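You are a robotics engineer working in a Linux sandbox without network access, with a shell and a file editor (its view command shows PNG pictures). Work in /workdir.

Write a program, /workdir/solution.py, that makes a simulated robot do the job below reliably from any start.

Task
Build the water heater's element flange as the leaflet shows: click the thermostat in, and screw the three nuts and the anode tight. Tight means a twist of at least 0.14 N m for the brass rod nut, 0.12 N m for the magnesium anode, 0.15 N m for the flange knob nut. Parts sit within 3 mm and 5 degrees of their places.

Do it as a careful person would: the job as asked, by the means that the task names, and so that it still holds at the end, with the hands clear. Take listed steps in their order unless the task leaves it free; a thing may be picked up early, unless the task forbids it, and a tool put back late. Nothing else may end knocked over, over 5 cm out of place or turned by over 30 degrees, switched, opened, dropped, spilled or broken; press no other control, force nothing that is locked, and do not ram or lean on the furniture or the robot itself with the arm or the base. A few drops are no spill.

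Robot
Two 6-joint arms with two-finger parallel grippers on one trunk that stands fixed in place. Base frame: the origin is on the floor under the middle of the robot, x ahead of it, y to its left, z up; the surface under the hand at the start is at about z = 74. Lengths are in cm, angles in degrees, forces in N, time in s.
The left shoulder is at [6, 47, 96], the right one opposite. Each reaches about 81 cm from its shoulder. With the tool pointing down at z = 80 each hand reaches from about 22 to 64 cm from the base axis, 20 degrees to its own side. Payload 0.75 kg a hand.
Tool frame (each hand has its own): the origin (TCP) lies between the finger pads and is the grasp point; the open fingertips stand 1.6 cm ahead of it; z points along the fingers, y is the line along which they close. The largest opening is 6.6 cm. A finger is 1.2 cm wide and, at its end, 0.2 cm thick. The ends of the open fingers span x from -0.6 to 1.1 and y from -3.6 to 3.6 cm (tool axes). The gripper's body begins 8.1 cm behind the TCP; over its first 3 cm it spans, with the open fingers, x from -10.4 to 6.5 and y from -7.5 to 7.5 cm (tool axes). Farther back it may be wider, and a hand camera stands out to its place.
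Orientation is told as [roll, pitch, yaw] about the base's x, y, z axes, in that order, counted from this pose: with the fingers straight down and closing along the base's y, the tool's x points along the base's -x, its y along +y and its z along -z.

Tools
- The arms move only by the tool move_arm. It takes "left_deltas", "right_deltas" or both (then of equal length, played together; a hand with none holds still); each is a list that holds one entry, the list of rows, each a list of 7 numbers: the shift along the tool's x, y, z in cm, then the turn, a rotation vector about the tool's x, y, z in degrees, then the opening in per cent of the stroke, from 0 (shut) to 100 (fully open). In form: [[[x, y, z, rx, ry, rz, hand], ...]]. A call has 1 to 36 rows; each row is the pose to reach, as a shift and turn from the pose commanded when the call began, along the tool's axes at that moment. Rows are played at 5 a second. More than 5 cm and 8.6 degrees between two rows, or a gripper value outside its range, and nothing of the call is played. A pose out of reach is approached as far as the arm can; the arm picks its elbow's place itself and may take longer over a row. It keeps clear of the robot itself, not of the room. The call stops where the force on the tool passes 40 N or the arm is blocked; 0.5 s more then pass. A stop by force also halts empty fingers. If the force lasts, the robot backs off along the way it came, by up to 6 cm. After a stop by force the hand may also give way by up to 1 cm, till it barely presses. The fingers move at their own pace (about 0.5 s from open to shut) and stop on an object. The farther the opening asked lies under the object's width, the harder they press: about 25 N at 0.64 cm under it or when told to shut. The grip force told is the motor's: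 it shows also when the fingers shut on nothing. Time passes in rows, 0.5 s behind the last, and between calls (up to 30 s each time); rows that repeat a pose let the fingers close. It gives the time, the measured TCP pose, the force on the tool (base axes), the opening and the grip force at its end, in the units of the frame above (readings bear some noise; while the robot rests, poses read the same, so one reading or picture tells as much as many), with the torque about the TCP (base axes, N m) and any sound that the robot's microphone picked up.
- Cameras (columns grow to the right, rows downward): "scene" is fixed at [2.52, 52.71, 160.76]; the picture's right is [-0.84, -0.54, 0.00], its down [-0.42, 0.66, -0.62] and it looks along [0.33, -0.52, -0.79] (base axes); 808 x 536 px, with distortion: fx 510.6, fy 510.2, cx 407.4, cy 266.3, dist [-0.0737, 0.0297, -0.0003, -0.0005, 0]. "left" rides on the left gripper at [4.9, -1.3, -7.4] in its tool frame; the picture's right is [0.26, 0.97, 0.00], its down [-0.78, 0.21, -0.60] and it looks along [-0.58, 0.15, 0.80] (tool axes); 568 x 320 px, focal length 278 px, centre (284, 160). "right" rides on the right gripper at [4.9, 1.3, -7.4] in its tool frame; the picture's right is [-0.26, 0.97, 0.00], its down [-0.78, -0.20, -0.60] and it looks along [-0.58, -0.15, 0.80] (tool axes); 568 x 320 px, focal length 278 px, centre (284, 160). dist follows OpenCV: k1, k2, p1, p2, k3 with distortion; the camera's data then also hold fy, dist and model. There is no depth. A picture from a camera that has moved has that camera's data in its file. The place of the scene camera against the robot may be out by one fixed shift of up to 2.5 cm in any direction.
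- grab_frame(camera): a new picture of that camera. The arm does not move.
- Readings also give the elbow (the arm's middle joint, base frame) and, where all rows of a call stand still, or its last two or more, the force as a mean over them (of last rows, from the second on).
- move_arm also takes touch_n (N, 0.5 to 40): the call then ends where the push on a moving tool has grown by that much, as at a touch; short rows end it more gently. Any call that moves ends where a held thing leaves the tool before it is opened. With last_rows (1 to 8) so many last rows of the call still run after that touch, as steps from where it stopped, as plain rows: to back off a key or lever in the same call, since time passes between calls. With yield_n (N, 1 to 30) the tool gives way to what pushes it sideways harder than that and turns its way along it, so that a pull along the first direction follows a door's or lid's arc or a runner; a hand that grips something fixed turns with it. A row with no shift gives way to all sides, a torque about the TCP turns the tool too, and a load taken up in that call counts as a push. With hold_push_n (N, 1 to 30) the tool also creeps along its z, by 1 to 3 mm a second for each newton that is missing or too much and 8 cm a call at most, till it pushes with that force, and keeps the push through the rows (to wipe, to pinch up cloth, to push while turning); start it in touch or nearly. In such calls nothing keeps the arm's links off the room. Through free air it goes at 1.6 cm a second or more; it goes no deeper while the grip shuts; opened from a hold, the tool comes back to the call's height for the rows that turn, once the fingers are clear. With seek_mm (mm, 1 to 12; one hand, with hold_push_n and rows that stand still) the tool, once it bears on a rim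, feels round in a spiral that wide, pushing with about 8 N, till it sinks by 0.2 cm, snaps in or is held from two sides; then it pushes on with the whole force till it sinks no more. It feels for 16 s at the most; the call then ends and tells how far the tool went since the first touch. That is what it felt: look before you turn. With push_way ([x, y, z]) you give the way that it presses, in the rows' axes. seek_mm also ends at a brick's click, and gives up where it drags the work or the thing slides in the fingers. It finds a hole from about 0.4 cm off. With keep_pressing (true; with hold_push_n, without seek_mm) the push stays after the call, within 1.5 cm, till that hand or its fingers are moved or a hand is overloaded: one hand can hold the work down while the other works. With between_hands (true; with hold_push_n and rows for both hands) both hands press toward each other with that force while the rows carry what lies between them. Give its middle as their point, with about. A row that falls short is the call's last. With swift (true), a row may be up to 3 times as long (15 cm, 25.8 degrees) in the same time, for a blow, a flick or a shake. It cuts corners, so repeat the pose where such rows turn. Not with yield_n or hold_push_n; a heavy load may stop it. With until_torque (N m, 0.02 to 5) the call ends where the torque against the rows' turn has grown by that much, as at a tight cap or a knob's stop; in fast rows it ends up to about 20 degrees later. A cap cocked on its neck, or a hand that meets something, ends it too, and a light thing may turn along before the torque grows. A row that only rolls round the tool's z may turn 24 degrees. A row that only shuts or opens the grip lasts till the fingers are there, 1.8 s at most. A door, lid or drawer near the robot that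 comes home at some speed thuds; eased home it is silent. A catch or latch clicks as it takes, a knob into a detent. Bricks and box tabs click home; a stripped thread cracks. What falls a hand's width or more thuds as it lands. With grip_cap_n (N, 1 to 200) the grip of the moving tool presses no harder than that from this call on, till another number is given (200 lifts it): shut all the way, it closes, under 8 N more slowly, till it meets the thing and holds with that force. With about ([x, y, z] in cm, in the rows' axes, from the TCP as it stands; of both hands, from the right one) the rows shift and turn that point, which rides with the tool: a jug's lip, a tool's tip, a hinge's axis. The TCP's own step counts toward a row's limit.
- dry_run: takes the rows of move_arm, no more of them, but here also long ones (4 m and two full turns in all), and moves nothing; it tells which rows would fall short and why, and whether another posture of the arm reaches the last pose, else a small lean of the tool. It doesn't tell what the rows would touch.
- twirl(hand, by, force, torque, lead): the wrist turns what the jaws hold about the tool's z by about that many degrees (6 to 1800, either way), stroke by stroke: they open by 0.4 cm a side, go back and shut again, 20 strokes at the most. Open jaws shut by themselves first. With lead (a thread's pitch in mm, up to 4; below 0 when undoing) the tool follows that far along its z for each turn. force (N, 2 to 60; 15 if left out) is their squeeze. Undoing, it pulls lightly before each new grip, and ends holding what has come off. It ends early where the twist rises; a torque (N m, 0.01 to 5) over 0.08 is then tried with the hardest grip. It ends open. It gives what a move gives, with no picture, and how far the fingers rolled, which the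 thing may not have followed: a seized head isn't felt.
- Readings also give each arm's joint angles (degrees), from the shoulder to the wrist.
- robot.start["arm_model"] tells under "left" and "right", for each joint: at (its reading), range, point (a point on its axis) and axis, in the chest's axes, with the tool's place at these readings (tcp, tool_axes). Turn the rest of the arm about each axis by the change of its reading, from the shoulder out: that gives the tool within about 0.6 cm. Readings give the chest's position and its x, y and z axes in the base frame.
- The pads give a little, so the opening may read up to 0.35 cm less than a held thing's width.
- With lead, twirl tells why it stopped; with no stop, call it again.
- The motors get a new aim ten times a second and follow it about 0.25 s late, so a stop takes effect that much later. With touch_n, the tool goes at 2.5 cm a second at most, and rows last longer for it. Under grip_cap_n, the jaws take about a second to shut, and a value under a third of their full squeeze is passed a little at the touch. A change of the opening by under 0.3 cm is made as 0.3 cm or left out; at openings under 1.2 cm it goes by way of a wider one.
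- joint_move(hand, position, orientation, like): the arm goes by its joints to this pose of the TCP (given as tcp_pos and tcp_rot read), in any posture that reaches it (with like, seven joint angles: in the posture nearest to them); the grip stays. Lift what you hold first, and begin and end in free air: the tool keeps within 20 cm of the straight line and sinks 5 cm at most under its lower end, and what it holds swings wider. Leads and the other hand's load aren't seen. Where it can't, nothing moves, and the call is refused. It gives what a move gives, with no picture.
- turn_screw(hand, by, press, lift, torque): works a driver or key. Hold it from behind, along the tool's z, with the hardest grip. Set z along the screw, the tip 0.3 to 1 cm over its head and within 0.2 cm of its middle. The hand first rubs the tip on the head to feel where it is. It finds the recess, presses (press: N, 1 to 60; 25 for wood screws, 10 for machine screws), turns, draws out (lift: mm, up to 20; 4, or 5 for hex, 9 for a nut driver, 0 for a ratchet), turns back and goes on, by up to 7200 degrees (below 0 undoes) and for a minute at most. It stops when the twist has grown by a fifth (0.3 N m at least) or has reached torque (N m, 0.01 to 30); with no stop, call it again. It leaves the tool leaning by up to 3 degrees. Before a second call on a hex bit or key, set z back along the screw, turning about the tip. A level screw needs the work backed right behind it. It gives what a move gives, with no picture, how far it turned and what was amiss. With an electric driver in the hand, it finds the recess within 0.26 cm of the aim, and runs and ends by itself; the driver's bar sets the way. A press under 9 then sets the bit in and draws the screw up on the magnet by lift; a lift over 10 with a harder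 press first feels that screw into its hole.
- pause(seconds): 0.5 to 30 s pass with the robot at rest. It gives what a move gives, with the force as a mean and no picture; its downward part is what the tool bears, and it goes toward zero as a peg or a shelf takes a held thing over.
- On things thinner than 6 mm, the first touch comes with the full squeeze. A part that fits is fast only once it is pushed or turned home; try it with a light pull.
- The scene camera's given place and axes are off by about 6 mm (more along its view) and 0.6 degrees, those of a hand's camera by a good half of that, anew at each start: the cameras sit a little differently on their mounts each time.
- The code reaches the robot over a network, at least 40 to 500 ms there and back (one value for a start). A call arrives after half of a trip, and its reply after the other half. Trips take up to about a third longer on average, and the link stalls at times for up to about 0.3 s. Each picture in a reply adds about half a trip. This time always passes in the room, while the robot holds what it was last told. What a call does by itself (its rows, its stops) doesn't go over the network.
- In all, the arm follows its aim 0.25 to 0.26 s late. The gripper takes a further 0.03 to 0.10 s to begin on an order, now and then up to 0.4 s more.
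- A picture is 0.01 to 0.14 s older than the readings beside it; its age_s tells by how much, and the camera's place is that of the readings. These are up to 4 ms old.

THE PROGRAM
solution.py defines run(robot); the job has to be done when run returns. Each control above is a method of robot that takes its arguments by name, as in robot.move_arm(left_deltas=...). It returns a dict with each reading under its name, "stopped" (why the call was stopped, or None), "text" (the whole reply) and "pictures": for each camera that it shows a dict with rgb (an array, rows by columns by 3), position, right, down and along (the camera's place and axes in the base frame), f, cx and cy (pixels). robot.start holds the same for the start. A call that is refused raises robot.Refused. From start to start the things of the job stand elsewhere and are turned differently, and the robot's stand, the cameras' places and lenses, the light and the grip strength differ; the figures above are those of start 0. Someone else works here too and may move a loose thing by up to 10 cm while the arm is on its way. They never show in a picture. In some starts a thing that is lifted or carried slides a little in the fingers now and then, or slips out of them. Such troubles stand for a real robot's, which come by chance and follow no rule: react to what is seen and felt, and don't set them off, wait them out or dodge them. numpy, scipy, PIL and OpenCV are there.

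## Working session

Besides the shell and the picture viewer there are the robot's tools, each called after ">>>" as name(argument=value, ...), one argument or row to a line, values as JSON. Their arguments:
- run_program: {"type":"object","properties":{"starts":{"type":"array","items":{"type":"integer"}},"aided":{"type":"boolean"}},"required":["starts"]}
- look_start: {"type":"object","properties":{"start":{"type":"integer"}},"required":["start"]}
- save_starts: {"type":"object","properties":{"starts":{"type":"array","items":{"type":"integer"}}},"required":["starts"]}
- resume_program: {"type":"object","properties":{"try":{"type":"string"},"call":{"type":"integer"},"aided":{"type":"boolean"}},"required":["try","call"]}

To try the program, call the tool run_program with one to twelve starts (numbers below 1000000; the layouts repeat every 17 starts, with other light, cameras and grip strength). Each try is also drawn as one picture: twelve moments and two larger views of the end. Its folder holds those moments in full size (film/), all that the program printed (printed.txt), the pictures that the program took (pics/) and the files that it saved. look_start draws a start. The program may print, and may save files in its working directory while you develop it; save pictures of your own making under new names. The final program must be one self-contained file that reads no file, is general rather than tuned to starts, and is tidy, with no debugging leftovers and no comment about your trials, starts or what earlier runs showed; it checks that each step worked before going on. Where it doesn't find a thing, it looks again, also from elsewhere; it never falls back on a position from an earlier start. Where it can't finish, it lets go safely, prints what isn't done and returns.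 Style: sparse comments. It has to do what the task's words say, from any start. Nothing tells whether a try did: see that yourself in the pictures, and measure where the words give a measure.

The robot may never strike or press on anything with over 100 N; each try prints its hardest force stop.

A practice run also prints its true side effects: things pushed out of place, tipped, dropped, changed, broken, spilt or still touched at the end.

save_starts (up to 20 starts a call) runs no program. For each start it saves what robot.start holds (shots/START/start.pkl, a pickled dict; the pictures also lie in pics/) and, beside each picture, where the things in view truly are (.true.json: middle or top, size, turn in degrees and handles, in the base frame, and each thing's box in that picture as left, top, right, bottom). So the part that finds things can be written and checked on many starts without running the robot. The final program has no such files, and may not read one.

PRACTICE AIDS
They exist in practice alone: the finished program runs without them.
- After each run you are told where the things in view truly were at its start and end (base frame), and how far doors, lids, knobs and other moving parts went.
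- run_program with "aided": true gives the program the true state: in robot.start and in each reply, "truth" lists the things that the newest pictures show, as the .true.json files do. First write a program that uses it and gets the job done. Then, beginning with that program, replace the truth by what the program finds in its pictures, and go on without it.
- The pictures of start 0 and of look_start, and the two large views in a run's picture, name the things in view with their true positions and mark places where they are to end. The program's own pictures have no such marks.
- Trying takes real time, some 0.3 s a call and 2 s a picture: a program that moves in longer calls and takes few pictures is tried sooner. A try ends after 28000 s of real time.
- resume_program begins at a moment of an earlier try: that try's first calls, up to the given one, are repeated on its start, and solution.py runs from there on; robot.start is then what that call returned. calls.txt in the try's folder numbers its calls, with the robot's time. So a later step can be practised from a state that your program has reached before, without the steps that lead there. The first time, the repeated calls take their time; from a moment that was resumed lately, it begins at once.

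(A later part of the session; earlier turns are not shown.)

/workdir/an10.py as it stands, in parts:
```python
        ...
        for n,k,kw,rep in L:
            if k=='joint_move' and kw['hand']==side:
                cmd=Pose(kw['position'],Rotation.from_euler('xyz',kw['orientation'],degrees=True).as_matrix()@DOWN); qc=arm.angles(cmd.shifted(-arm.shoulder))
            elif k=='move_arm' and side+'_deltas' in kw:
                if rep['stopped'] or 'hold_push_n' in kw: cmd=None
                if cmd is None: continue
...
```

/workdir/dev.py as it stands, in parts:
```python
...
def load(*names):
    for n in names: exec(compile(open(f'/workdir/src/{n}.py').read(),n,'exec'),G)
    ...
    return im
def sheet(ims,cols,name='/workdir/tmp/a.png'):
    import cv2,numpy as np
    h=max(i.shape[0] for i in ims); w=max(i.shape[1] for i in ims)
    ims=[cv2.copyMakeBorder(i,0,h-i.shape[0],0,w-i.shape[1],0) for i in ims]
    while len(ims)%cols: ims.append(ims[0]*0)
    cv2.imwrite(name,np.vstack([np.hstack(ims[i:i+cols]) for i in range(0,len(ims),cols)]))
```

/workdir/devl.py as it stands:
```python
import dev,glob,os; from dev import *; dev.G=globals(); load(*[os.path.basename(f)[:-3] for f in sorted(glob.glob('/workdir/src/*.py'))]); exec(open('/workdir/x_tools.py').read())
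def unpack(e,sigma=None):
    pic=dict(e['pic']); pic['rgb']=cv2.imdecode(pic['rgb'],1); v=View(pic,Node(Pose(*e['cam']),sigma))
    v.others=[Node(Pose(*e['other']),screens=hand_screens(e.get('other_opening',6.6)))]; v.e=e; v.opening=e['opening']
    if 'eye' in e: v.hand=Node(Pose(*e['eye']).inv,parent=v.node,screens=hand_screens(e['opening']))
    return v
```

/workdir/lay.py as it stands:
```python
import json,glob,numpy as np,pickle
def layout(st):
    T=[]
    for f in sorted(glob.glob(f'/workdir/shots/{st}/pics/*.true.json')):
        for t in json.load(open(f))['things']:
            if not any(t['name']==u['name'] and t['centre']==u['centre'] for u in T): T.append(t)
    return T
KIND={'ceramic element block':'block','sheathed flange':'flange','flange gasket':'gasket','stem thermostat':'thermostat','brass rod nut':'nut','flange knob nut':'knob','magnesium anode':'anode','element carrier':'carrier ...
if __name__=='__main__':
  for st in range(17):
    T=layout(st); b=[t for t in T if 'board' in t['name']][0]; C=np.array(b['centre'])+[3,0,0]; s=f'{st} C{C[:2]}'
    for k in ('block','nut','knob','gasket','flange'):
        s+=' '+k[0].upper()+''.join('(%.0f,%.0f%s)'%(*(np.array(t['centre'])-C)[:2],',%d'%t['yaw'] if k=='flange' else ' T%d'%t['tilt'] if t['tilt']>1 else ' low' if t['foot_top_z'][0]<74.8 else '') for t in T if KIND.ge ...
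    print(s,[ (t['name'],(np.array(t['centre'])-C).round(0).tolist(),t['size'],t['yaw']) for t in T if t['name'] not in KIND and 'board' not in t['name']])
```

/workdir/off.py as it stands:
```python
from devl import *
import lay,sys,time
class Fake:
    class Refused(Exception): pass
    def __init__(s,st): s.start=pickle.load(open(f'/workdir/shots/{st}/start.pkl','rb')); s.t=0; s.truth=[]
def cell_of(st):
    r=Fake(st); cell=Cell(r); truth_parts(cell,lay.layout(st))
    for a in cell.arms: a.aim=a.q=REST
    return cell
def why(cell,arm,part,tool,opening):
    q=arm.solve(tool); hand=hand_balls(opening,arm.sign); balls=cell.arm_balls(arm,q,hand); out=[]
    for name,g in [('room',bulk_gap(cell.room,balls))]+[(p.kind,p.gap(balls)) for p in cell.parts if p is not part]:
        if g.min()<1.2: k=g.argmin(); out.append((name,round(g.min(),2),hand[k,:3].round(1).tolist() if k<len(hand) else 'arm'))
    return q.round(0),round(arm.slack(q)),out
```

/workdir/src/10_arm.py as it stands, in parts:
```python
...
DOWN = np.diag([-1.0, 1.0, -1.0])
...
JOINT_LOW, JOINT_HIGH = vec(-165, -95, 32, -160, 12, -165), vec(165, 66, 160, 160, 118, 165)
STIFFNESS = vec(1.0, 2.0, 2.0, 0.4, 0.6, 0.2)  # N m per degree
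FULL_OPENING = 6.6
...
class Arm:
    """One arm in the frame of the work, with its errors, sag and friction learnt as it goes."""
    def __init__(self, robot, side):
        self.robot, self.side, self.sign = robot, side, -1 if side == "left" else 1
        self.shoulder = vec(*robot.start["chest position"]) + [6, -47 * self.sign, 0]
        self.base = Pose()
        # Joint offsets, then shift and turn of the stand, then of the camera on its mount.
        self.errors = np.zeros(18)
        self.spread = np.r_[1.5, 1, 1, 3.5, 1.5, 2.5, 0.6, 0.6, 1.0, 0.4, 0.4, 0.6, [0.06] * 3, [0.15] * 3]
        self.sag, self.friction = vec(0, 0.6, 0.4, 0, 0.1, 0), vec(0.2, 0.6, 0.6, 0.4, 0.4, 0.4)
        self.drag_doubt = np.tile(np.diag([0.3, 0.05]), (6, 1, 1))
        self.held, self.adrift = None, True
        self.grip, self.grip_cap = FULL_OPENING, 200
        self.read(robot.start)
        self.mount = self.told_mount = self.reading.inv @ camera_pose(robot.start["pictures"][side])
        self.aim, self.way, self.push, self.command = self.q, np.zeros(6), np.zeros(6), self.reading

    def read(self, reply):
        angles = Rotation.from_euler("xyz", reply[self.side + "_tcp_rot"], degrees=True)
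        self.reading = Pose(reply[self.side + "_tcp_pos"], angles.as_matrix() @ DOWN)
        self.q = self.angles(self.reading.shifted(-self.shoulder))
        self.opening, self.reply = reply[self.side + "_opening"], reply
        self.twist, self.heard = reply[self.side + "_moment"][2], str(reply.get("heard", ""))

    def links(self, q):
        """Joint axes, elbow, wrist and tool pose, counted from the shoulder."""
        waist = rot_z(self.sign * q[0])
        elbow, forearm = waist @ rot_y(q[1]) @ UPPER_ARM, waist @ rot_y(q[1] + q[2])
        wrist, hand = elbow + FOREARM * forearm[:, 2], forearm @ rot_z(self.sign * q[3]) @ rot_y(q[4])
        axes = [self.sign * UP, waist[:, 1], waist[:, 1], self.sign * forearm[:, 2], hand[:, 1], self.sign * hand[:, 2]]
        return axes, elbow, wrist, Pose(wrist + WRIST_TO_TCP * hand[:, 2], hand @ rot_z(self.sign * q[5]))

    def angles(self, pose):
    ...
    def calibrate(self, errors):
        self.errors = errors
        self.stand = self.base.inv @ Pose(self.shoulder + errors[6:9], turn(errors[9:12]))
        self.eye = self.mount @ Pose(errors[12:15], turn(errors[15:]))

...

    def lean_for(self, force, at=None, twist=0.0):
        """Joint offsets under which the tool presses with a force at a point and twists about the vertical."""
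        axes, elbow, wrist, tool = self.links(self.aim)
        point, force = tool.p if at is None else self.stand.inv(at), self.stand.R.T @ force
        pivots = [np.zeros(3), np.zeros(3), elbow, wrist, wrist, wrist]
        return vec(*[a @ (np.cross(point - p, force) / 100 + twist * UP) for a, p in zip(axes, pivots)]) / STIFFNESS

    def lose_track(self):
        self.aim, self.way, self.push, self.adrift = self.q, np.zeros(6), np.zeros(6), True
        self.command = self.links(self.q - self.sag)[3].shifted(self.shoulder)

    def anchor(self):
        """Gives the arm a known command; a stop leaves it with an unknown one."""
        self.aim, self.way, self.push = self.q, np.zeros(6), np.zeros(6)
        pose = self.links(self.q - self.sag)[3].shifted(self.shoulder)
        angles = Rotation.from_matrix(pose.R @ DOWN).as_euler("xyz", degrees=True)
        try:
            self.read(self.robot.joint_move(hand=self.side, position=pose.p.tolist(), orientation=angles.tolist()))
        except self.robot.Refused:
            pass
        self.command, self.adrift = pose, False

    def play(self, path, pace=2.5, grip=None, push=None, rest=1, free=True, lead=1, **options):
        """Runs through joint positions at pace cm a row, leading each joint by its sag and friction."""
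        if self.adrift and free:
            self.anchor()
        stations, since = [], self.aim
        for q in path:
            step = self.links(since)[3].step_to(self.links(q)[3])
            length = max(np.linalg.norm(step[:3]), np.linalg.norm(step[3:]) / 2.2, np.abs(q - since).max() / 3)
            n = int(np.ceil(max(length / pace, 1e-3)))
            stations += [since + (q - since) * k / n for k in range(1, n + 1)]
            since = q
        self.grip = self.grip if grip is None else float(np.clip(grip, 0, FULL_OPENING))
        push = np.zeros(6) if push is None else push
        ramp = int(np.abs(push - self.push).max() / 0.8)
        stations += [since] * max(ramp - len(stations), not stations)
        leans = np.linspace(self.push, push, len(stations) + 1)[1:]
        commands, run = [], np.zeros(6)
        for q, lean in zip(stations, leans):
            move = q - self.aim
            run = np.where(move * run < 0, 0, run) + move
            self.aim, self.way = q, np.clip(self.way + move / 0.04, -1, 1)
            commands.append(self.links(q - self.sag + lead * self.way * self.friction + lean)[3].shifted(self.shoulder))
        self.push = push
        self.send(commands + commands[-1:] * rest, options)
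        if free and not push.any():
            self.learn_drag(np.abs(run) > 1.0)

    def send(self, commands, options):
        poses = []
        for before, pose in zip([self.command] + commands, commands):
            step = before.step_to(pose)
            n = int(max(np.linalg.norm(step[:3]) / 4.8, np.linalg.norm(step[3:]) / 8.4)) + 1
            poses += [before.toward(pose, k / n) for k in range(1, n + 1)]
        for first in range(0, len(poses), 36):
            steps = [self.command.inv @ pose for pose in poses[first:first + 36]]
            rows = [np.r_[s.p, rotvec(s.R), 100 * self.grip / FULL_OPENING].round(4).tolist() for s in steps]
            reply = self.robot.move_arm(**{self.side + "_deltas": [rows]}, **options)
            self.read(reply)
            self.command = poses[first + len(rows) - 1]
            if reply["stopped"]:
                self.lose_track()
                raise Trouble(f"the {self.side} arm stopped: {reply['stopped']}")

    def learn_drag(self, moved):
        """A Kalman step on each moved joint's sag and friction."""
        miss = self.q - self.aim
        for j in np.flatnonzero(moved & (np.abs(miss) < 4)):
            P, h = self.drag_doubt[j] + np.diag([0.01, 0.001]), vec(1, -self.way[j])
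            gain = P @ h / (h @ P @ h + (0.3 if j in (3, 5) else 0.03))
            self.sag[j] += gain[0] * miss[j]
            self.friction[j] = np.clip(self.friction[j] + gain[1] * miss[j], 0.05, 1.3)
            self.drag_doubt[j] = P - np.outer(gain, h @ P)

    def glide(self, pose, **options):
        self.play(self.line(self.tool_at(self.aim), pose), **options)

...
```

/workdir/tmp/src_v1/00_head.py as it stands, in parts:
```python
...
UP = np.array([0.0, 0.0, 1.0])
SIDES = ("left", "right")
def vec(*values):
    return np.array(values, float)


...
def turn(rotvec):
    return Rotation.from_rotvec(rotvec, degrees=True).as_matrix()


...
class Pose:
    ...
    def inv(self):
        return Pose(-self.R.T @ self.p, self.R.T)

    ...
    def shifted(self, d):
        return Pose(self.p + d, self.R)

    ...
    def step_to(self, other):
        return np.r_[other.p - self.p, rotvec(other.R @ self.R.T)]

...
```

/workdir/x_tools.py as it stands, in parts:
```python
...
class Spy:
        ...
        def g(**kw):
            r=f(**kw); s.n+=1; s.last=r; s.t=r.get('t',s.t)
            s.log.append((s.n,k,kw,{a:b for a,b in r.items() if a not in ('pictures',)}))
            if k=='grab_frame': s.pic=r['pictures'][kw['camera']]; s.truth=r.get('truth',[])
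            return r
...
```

```bash
cd /workdir; cat > an12.py <<'EOF'
from off import *
r=Fake(0); rows=[]
for f in sorted(glob.glob('runs/02[1-9]*/log.pkl')):
    L=pickle.load(open(f,'rb'))
    for side in SIDES:
        arm=Arm(r,side); cmd=None; qc=None; ext=np.zeros(6); last=np.zeros(6)
        for n,k,kw,rep in L:
            if k=='joint_move' and kw['hand']==side:
                cmd=Pose(kw['position'],Rotation.from_euler('xyz',kw['orientation'],degrees=True).as_matrix()@DOWN); qc=arm.angles(cmd.shifted(-arm.shoulder))
            elif k=='move_arm' and side+'_deltas' in kw:
                if rep['stopped'] or 'hold_push_n' in kw or 'out of reach' in rep['text']: cmd=None
                if cmd is None: continue
                ext=np.zeros(6); steps=[]
                for row in kw[side+'_deltas'][0]:
                    p=cmd@Pose(row[:3],turn(row[3:6])); q=arm.angles(p.shifted(-arm.shoulder)); d=q-qc; qc=q
                    ext=np.where(d*ext<-1e-6,0,ext)+d
                    if np.abs(d).max()>1e-3: steps.append(d)
                cmd=p; arm.read(rep); arm.aim=arm.q; arm.calibrate(np.zeros(18))
                if not steps or 4.95<arm.opening<5.45: continue
                rows.append(np.r_[arm.q-qc,ext,np.mean(steps[-2:],0),arm.q,arm.opening,len(steps)])
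R=np.array(rows); print(len(R))
import matplotlib; matplotlib.use('Agg'); import matplotlib.pyplot as plt
fig,ax=plt.subplots(2,3,figsize=(16,9))
for j in range(6):
    m=np.abs(R[:,6+j])>1.5; a=ax.flat[j]; a.scatter(np.sign(R[m,12+j])*np.sqrt(np.abs(R[m,12+j])),R[m,j],c=np.clip(np.abs(R[m,6+j]),0,10),s=10); a.set_ylim(-1.5,2); a.grid(); a.set_title('j%d dq vs sqrt(last step); colour run'%j)
plt.tight_layout(); plt.savefig('tmp/a.png',dpi=90)
EOF
python an12.py
```

```text
536Traceback (most recent call last):
  File "/workdir/an12.py", line 22, in <module>
    import matplotlib; matplotlib.use('Agg'); import matplotlib.pyplot as plt
    ^^^^^^^^^^^^^^^^^
ModuleNotFoundError: No module named 'matplotlib'
```

View /workdir/tmp/a.png

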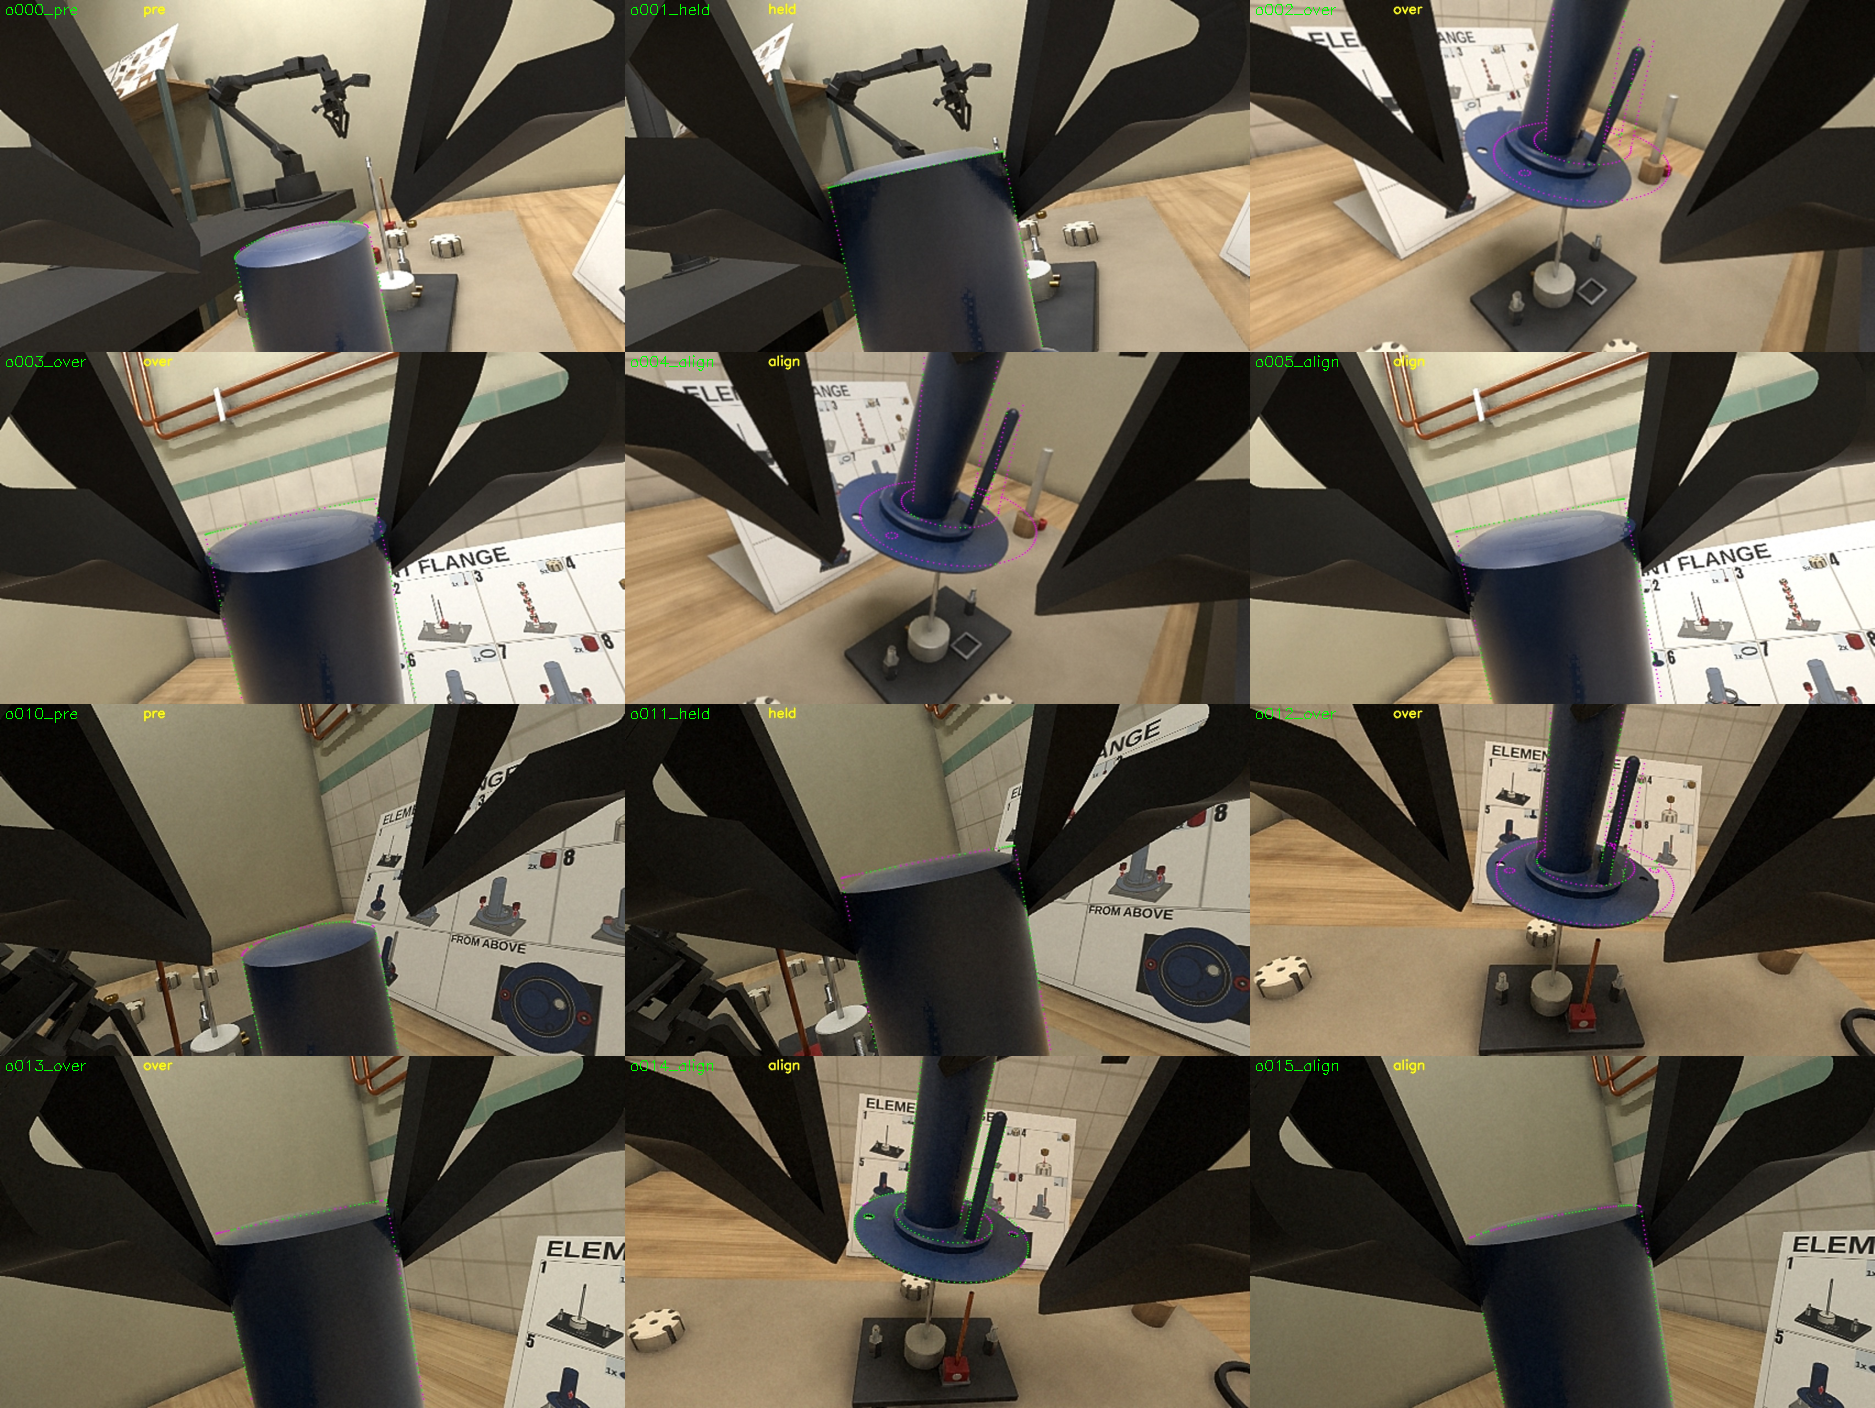

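```bash
cd /workdir; sed -i '/^import matplotlib/,$d' an12.py; cat >> an12.py <<'EOF'
edges=[-30,-3,-1.2,-0.5,-0.2,0,0.2,0.5,1.2,3,30]
for j in range(6):
    out='j%d'%j
    for a,b in zip(edges,edges[1:]):
        m=(np.abs(R[:,6+j])>1.2)&(R[:,12+j]>a)&(R[:,12+j]<=b)
        if m.sum()>2: v=R[m,j]; out+=' | %g..%g n%d %.2f±%.2f'%(a,b,m.sum(),np.median(v),1.48*np.median(np.abs(v-np.median(v))))
    print(out)
for j in (1,2):
  for sg in (-1,1):
    out='j%d dir %d by q1:'%(j,sg)
    for a,b in ((-60,-20),(-20,10),(10,25),(25,35),(35,45),(45,70)):
        m=(R[:,6+j]*sg>1.2)&(R[:,19]>a)&(R[:,19]<=b)
        if m.sum()>2: v=R[m,j]; out+=' | %g..%g n%d %.2f±%.2f'%(a,b,m.sum(),np.median(v),1.48*np.median(np.abs(v-np.median(v))))
    print(out)
EOF
python an12.py
```

```text
536
j0 | -30..-3 n77 0.16±0.30 | -3..-1.2 n37 0.08±0.26 | -1.2..-0.5 n29 0.14±0.10 | -0.5..-0.2 n15 0.28±0.46 | 0..0.2 n10 0.00±0.09 | 0.2..0.5 n14 -0.22±0.12 | 0.5..1.2 n71 -0.15±0.10 | 1.2..3 n65 0.00±0.11 | 3..30 n24 0.03±0.18
j1 | -30..-3 n84 0.56±0.38 | -1.2..-0.5 n33 1.97±0.33 | -0.5..-0.2 n16 1.73±0.30 | -0.2..0 n10 1.74±0.14 | 0..0.2 n13 0.37±0.15 | 0.2..0.5 n36 0.30±0.18 | 0.5..1.2 n80 0.35±0.23 | 1.2..3 n91 0.33±0.14 | 3..30 n76 0.33±0.21
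j2 | -30..-3 n86 1.06±0.30 | -3..-1.2 n93 0.87±0.25 | -1.2..-0.5 n47 0.91±0.33 | -0.5..-0.2 n3 0.66±0.01 | -0.2..0 n5 0.70±0.29 | 0..0.2 n6 0.15±0.13 | 0.2..0.5 n48 0.12±0.19 | 0.5..1.2 n33 0.20±0.31 | 1.2..3 n34 0.05±0.36 | 3..30 n90 -0.04±0.24
j3 | -30..-3 n59 0.35±0.32 | -3..-1.2 n35 0.27±0.14 | -1.2..-0.5 n63 0.22±0.18 | -0.5..-0.2 n21 -0.32±0.40 | -0.2..0 n31 0.07±0.10 | 0.2..0.5 n33 -0.38±0.36 | 0.5..1.2 n53 -0.27±0.31 | 1.2..3 n73 -0.21±0.20 | 3..30 n13 -0.26±0.25
j4 | -30..-3 n25 0.12±0.29 | -3..-1.2 n101 0.21±0.33 | -1.2..-0.5 n76 0.11±0.27 | -0.5..-0.2 n68 0.20±0.18 | -0.2..0 n5 -0.11±0.05 | 0..0.2 n4 -0.20±0.08 | 0.2..0.5 n18 -0.26±0.19 | 0.5..1.2 n46 -0.17±0.22 | 1.2..3 n48 -0.18±0.24 | 3..30 n74 -0.30±0.21
j5 | -30..-3 n102 0.20±0.30 | -3..-1.2 n84 0.13±0.28 | -1.2..-0.5 n31 0.32±0.28 | -0.5..-0.2 n24 0.23±0.24 | 0..0.2 n15 -0.06±0.32 | 0.2..0.5 n20 -0.14±0.30 | 0.5..1.2 n32 -0.07±0.31 | 1.2..3 n32 -0.15±0.35 | 3..30 n113 -0.26±0.26
j1 dir -1 by q1: | -60..-20 n71 0.51±0.28 | -20..10 n16 1.12±0.20 | 10..25 n21 1.72±0.36 | 25..35 n20 1.87±0.22 | 35..45 n10 1.74±0.17 | 45..70 n7 2.20±0.18
j1 dir 1 by q1: | -20..10 n36 0.19±0.15 | 10..25 n75 0.31±0.21 | 25..35 n74 0.35±0.15 | 35..45 n70 0.34±0.12 | 45..70 n41 0.46±0.23
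j2 dir -1 by q1: | -20..10 n40 0.87±0.28 | 10..25 n58 1.01±0.27 | 25..35 n64 0.96±0.33 | 35..45 n43 0.87±0.26 | 45..70 n29 1.15±0.42
j2 dir 1 by q1: | -60..-20 n71 -0.01±0.22 | -20..10 n15 -0.10±0.22 | 10..25 n47 0.14±0.35 | 25..35 n39 0.06±0.21 | 35..45 n28 0.16±0.32 | 45..70 n11 -0.22±0.59
```

```bash
cd /workdir; python - <<'EOF'
s=open('src/10_arm.py').read()
s=s.replace('''        self.sag, self.friction = vec(0, 0.6, 0.4, 0, 0.1, 0), vec(0.2, 0.6, 0.6, 0.4, 0.4, 0.4)
        self.drag_doubt = np.tile(np.diag([0.3, 0.05]), (6, 1, 1))
        self.held, self.adrift = None, True
''','''        # For each joint: sag beyond the model's, and the factor on the model's friction.
        self.drag_terms, self.drag_doubt = np.tile([0.0, 1.0], (6, 1)), np.tile(np.diag([0.06, 0.08]), (6, 1, 1))
        self.held, self.load, self.adrift, self.sightings = None, 0.0, True, 0.3
''')
s=s.replace('''    def lean_for(self, force, at=None, twist=0.0):
        """Joint offsets under which the tool presses with a force at a point and twists about the vertical."""
        axes, elbow, wrist, tool = self.links(self.aim)
        point, force = tool.p if at is None else self.stand.inv(at), self.stand.R.T @ force
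        pivots = [np.zeros(3), np.zeros(3), elbow, wrist, wrist, wrist]
        return vec(*[a @ (np.cross(point - p, force) / 100 + twist * UP) for a, p in zip(axes, pivots)]) / STIFFNESS

    def lose_track(self):
        self.aim, self.way, self.push, self.adrift = self.q, np.zeros(6), np.zeros(6), True
        self.command = self.links(self.q - self.sag)[3].shifted(self.shoulder)

    def anchor(self):
        """Gives the arm a known command; a stop leaves it with an unknown one."""
        self.aim, self.way, self.push = self.q, np.zeros(6), np.zeros(6)
        pose = self.links(self.q - self.sag)[3].shifted(self.shoulder)
        angles =''','''    def drag(self, q, push=0.0):
        """Sag and friction of the joints, which grow with the weight of the arm and its load."""
        axes, elbow, wrist, tool = self.links(q)
        pivots = np.array([0 * elbow, 0 * elbow, elbow, wrist, wrist, wrist])
        lever = (np.array(axes) * np.cross(UP, tool.p - pivots)).sum(1) / 100
        out = np.linalg.norm(wrist[:2]) / 100
        weight = vec(0, 7.6 * (lever[1] - lever[2]) + 7.5 * out, 7.5 * (out - lever[1] + lever[2]), 0, 0, 0) + [0, 3.7, 3.7, 0, 0, 0] * lever
        sag = 0.14 * weight + (self.load - push) * lever / STIFFNESS + self.drag_terms[:, 0]
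        return sag, (FRICTION + 0.3 * np.abs(weight + self.load * lever) / STIFFNESS) * self.drag_terms[:, 1]

    def order(self, q, lead=0.0, push=0.0):
        """The pose to command so that the joints come to q."""
        sag, friction = self.drag(q, push)
        return self.links(q - sag + lead * friction)[3].shifted(self.shoulder)

    def lose_track(self):
        self.aim, self.way, self.adrift, self.command = self.q, np.zeros(6), True, self.order(self.q)

    def anchor(self):
        """Gives the arm a known command; a stop leaves it with an unknown one."""
        self.lose_track()
        pose = self.command
        angles =''')
s=s.replace("self.command, self.adrift = pose, False","self.adrift = False")
s=s.replace("self.aim, self.way, self.push, self.command = self.q, np.zeros(6), np.zeros(6), self.reading","self.aim, self.way, self.command = self.q, np.zeros(6), self.reading")
s=s.replace("STIFFNESS = vec(1.0, 2.0, 2.0, 0.4, 0.6, 0.2)  # N m per degree","STIFFNESS, FRICTION = vec(2, 4, 4, 1, 1.8, 0.4), vec(0.15, 0.2, 0.18, 0.27, 0.2, 0.2)  # N m per degree, degrees")
a=s.index("    def play("); b=s.index("    def send(")
s=s[:a]+'''    def play(self, path, pace=2.5, grip=None, push=0.0, rest=1, free=True, lead=1, **options):
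        """Runs through joint positions at pace cm a row, leading each joint by its sag and friction."""
        if self.adrift and free:
            self.anchor()
        stations, since = [], self.aim
        for q in path:
            step = self.links(since)[3].step_to(self.links(q)[3])
            length = max(np.linalg.norm(step[:3]), np.linalg.norm(step[3:]) / 2.2, np.abs(q - since).max() / 3)
            n = int(np.ceil(max(length / pace, 1e-3)))
            stations += [since + (q - since) * k / n for k in range(1, n + 1)]
            since = q
        self.grip = self.grip if grip is None else float(np.clip(grip, 0, FULL_OPENING))
        commands, run = [], np.zeros(6)
        for q in stations:
            move = q - self.aim
            run = np.where(move * run < 0, 0, run) + move
            self.aim, self.way = q, np.clip(self.way + move / 0.04, -1, 1)
            commands.append(self.order(q, lead * self.way))
        self.send(commands + [self.order(since, lead * self.way, push)] * rest, options)
        if free and not self.load:
            self.learn_drag(np.abs(run) > 1.0)

'''+s[b:]
a=s.index("    def learn_drag("); b=s.index("    def glide(")
s=s[:a]+'''    def learn_drag(self, moved):
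        """A Kalman step on each moved joint's sag and friction."""
        miss, friction = self.q - self.aim, self.drag(self.aim)[1] / self.drag_terms[:, 1]
        for j in np.flatnonzero(moved & (np.abs(miss) < 2)):
            P, h = self.drag_doubt[j] + np.diag([0.002, 0.001]), vec(1, -self.way[j] * friction[j])
            gain = P @ h / (h @ P @ h + 0.03 + 0.1 * miss[j] ** 2)
            self.drag_terms[j] = np.clip(self.drag_terms[j] + gain * miss[j], [-1, 0.3], [1, 2])
            self.drag_doubt[j] = P - np.outer(gain, h @ P)

'''+s[b:]
open('src/10_arm.py','w').write(s)
EOF
cat > an13.py <<'EOF'
from off import *
r=Fake(0); res=[]
for f in sorted(glob.glob('runs/02[1-9]*/log.pkl')):
    L=pickle.load(open(f,'rb'))
    for side in SIDES:
        arm=Arm(r,side); arm.calibrate(np.zeros(18)); cmd=None; cnt=0
        for n,k,kw,rep in L:
            if k=='joint_move' and kw['hand']==side:
                cmd=Pose(kw['position'],Rotation.from_euler('xyz',kw['orientation'],degrees=True).as_matrix()@DOWN); qc=arm.angles(cmd.shifted(-arm.shoulder))
            elif k=='move_arm' and side+'_deltas' in kw:
                if rep['stopped'] or 'hold_push_n' in kw or 'out of reach' in rep['text']: cmd=None
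                if cmd is None: continue
                ext=np.zeros(6)
                for row in kw[side+'_deltas'][0]:
                    p=cmd@Pose(row[:3],turn(row[3:6])); q=arm.angles(p.shifted(-arm.shoulder)); d=q-qc; qc=q
                    ext=np.where(d*ext<-1e-6,0,ext)+d
                cmd=p; arm.read(rep); arm.load=6.5*(4.95<arm.opening<5.45)
                arm.way=np.sign(ext); sag,fr=arm.drag(arm.q); arm.aim=qc+sag-arm.way*fr; ok=np.abs(ext)>1+2*fr
                if arm.load: print(f[5:16],n,'load miss',np.where(ok,arm.q-arm.aim,np.nan),'fr',fr)
                elif arm.opening>6.4 or rep[side+'_grasp_force']<1:
                    cnt+=1; res.append(np.r_[cnt,np.where(ok,arm.q-arm.aim,np.nan),arm.way]); arm.learn_drag(ok)
        if cnt>25: print(f,side,arm.drag_terms.T)
res=np.array(res)
for m in (res[:,0]<=3,res[:,0]>6):
    print(m.sum(),'med',np.nanmedian(res[m,1:7],0),'mad',1.48*np.nanmedian(np.abs(res[m,1:7]),0),'dir',np.nanmedian(res[m,1:7]*res[m,7:],0))
EOF
python an13.py | grep -v 'nan  *nan  *nan  *nan  *nan  *nan' | tail -32
```

```text
025_start13 58 load miss [-0.01 -0.22   nan  0.1  -0.28  0.5 ] fr [0.16 1.09 0.54 0.39 0.38 0.21]
025_start13 62 load miss [  nan   nan -0.11 -0.01 -0.03 -0.11] fr [0.16 1.09 0.54 0.37 0.38 0.21]
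025_start13 63 load miss [  nan   nan -0.02   nan -0.2   0.07] fr [0.16 1.09 0.54 0.37 0.38 0.21]
025_start13 66 load miss [  nan   nan -0.66 -0.31 -0.46  0.31] fr [0.16 1.09 0.54 0.36 0.39 0.21]
025_start13 67 load miss [  nan   nan -0.34   nan -0.59 -0.02] fr [0.16 1.09 0.54 0.36 0.39 0.21]
025_start13 68 load miss [  nan   nan -0.48   nan -0.31  0.08] fr [0.16 1.09 0.54 0.36 0.39 0.21]
025_start13 71 load miss [  nan   nan -0.85 -0.52 -0.04  1.08] fr [0.16 1.09 0.54 0.35 0.39 0.21]
025_start13 72 load miss [  nan   nan -0.4    nan -0.62  0.68] fr [0.16 1.09 0.54 0.35 0.4  0.21]
025_start13 73 load miss [  nan   nan -0.19   nan -0.65  0.47] fr [0.16 1.08 0.54 0.35 0.4  0.21]
025_start13 76 load miss [  nan   nan -0.64 -0.84 -1.09  0.84] fr [0.16 1.08 0.54 0.35 0.4  0.21]
runs/025_start13/log.pkl right [[-0.05  0.13  0.12 -0.05 -0.09 -0.18]
 [ 0.93  1.1   0.86  0.99  1.21  1.08]]
025_start15 31 load miss [  nan -0.09   nan  0.04  0.17 -0.42] fr [0.12 1.18 0.61 0.43 0.18 0.17]
025_start15 33 load miss [ 0.07  0.36 -0.97 -0.17  0.38  0.21] fr [0.12 1.43 0.74 0.36 0.27 0.17]
025_start15 37 load miss [  nan   nan  0.02 -0.1  -0.03  0.39] fr [0.12 1.44 0.74 0.36 0.27 0.17]
025_start15 38 load miss [  nan   nan -0.08 -0.28  0.07  0.45] fr [0.12 1.44 0.74 0.36 0.27 0.17]
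025_start15 39 load miss [  nan   nan  0.14  0.02 -0.17  0.22] fr [0.12 1.44 0.74 0.36 0.27 0.17]
025_start15 42 load miss [  nan   nan  0.57  0.18 -0.41  0.34] fr [0.12 1.44 0.74 0.36 0.27 0.17]
025_start15 43 load miss [  nan   nan  0.74  0.18 -0.57  0.33] fr [0.12 1.44 0.74 0.36 0.27 0.17]
025_start15 44 load miss [  nan   nan -0.31  0.15  0.23  0.28] fr [0.12 1.44 0.74 0.36 0.27 0.17]
025_start15 47 load miss [  nan  0.7  -0.22 -0.26  0.11  0.26] fr [0.12 1.48 0.72 0.36 0.26 0.17]
025_start5/ 58 load miss [  nan -0.04   nan -0.49   nan  0.12] fr [0.11 1.12 0.68 0.35 0.23 0.16]
025_start5/ 62 load miss [ 0.05  0.02 -0.27 -0.17 -0.2    nan] fr [0.11 1.36 0.82 0.31 0.33 0.16]
025_start5/ 67 load miss [  nan   nan -0.07  0.42 -0.02 -0.27] fr [0.11 1.36 0.82 0.31 0.32 0.16]
025_start5/ 68 load miss [  nan   nan -0.34  0.19  0.09  0.07] fr [0.11 1.36 0.82 0.31 0.33 0.16]
025_start5/ 69 load miss [  nan   nan  0.03  0.38  0.01 -0.17] fr [0.11 1.36 0.82 0.31 0.33 0.16]
025_start5/ 72 load miss [  nan   nan -0.36   nan  0.13  0.34] fr [0.11 1.38 0.8  0.32 0.32 0.16]
025_start5/ 73 load miss [  nan   nan -0.48 -0.25  0.09  0.34] fr [0.11 1.4  0.8  0.32 0.31 0.16]
runs/025_start7/log.pkl left [[ 0.02  0.12 -0.01  0.07  0.12  0.03]
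 [ 0.84  1.14  1.01  0.97  0.98  0.96]]
99 med [ 0.05  0.06  0.05 -0.2  -0.06  0.07] mad [0.24 0.31 0.38 0.3  0.33 0.28] dir [ 0.   -0.06 -0.12  0.2   0.01  0.04]
223 med [-0.01  0.03 -0.01 -0.02  0.03 -0.02] mad [0.15 0.19 0.3  0.26 0.3  0.29] dir [-0.01 -0.01 -0.04  0.04 -0.02  0.02]
```

```bash
cd /workdir && wc -l src/*.py x_*.py && cat build.sh
```

```text
   90 src/00_head.py
  213 src/10_arm.py
  279 src/20_fit.py
   71 src/25_hand.py
   94 src/30_parts.py
  210 src/40_cell.py
   82 src/50_grasp.py
  151 src/60_steps.py
   25 x_all.py
   30 x_blk.py
   16 x_body.py
   19 x_geo.py
   16 x_ins.py
   20 x_nut.py
   22 x_set.py
   18 x_survey.py
  107 x_tools.py
   72 x_turn.py
 1535 total
#!/bin/bash
# [CK=runs/.../ck_x.pkl] build.sh [extra files]: concatenates src/*.py (and the extras) to solution.py
cd /workdir; cat src/*.py "$@" > solution.py
if [ $# -gt 0 ]; then if [ -n "$CK" ]; then echo "STATE='$(base64 -w0 $CK)'" >> solution.py; else echo "STATE=None" >> solution.py; fi; fi
python -m py_compile solution.py && wc -l solution.py
```

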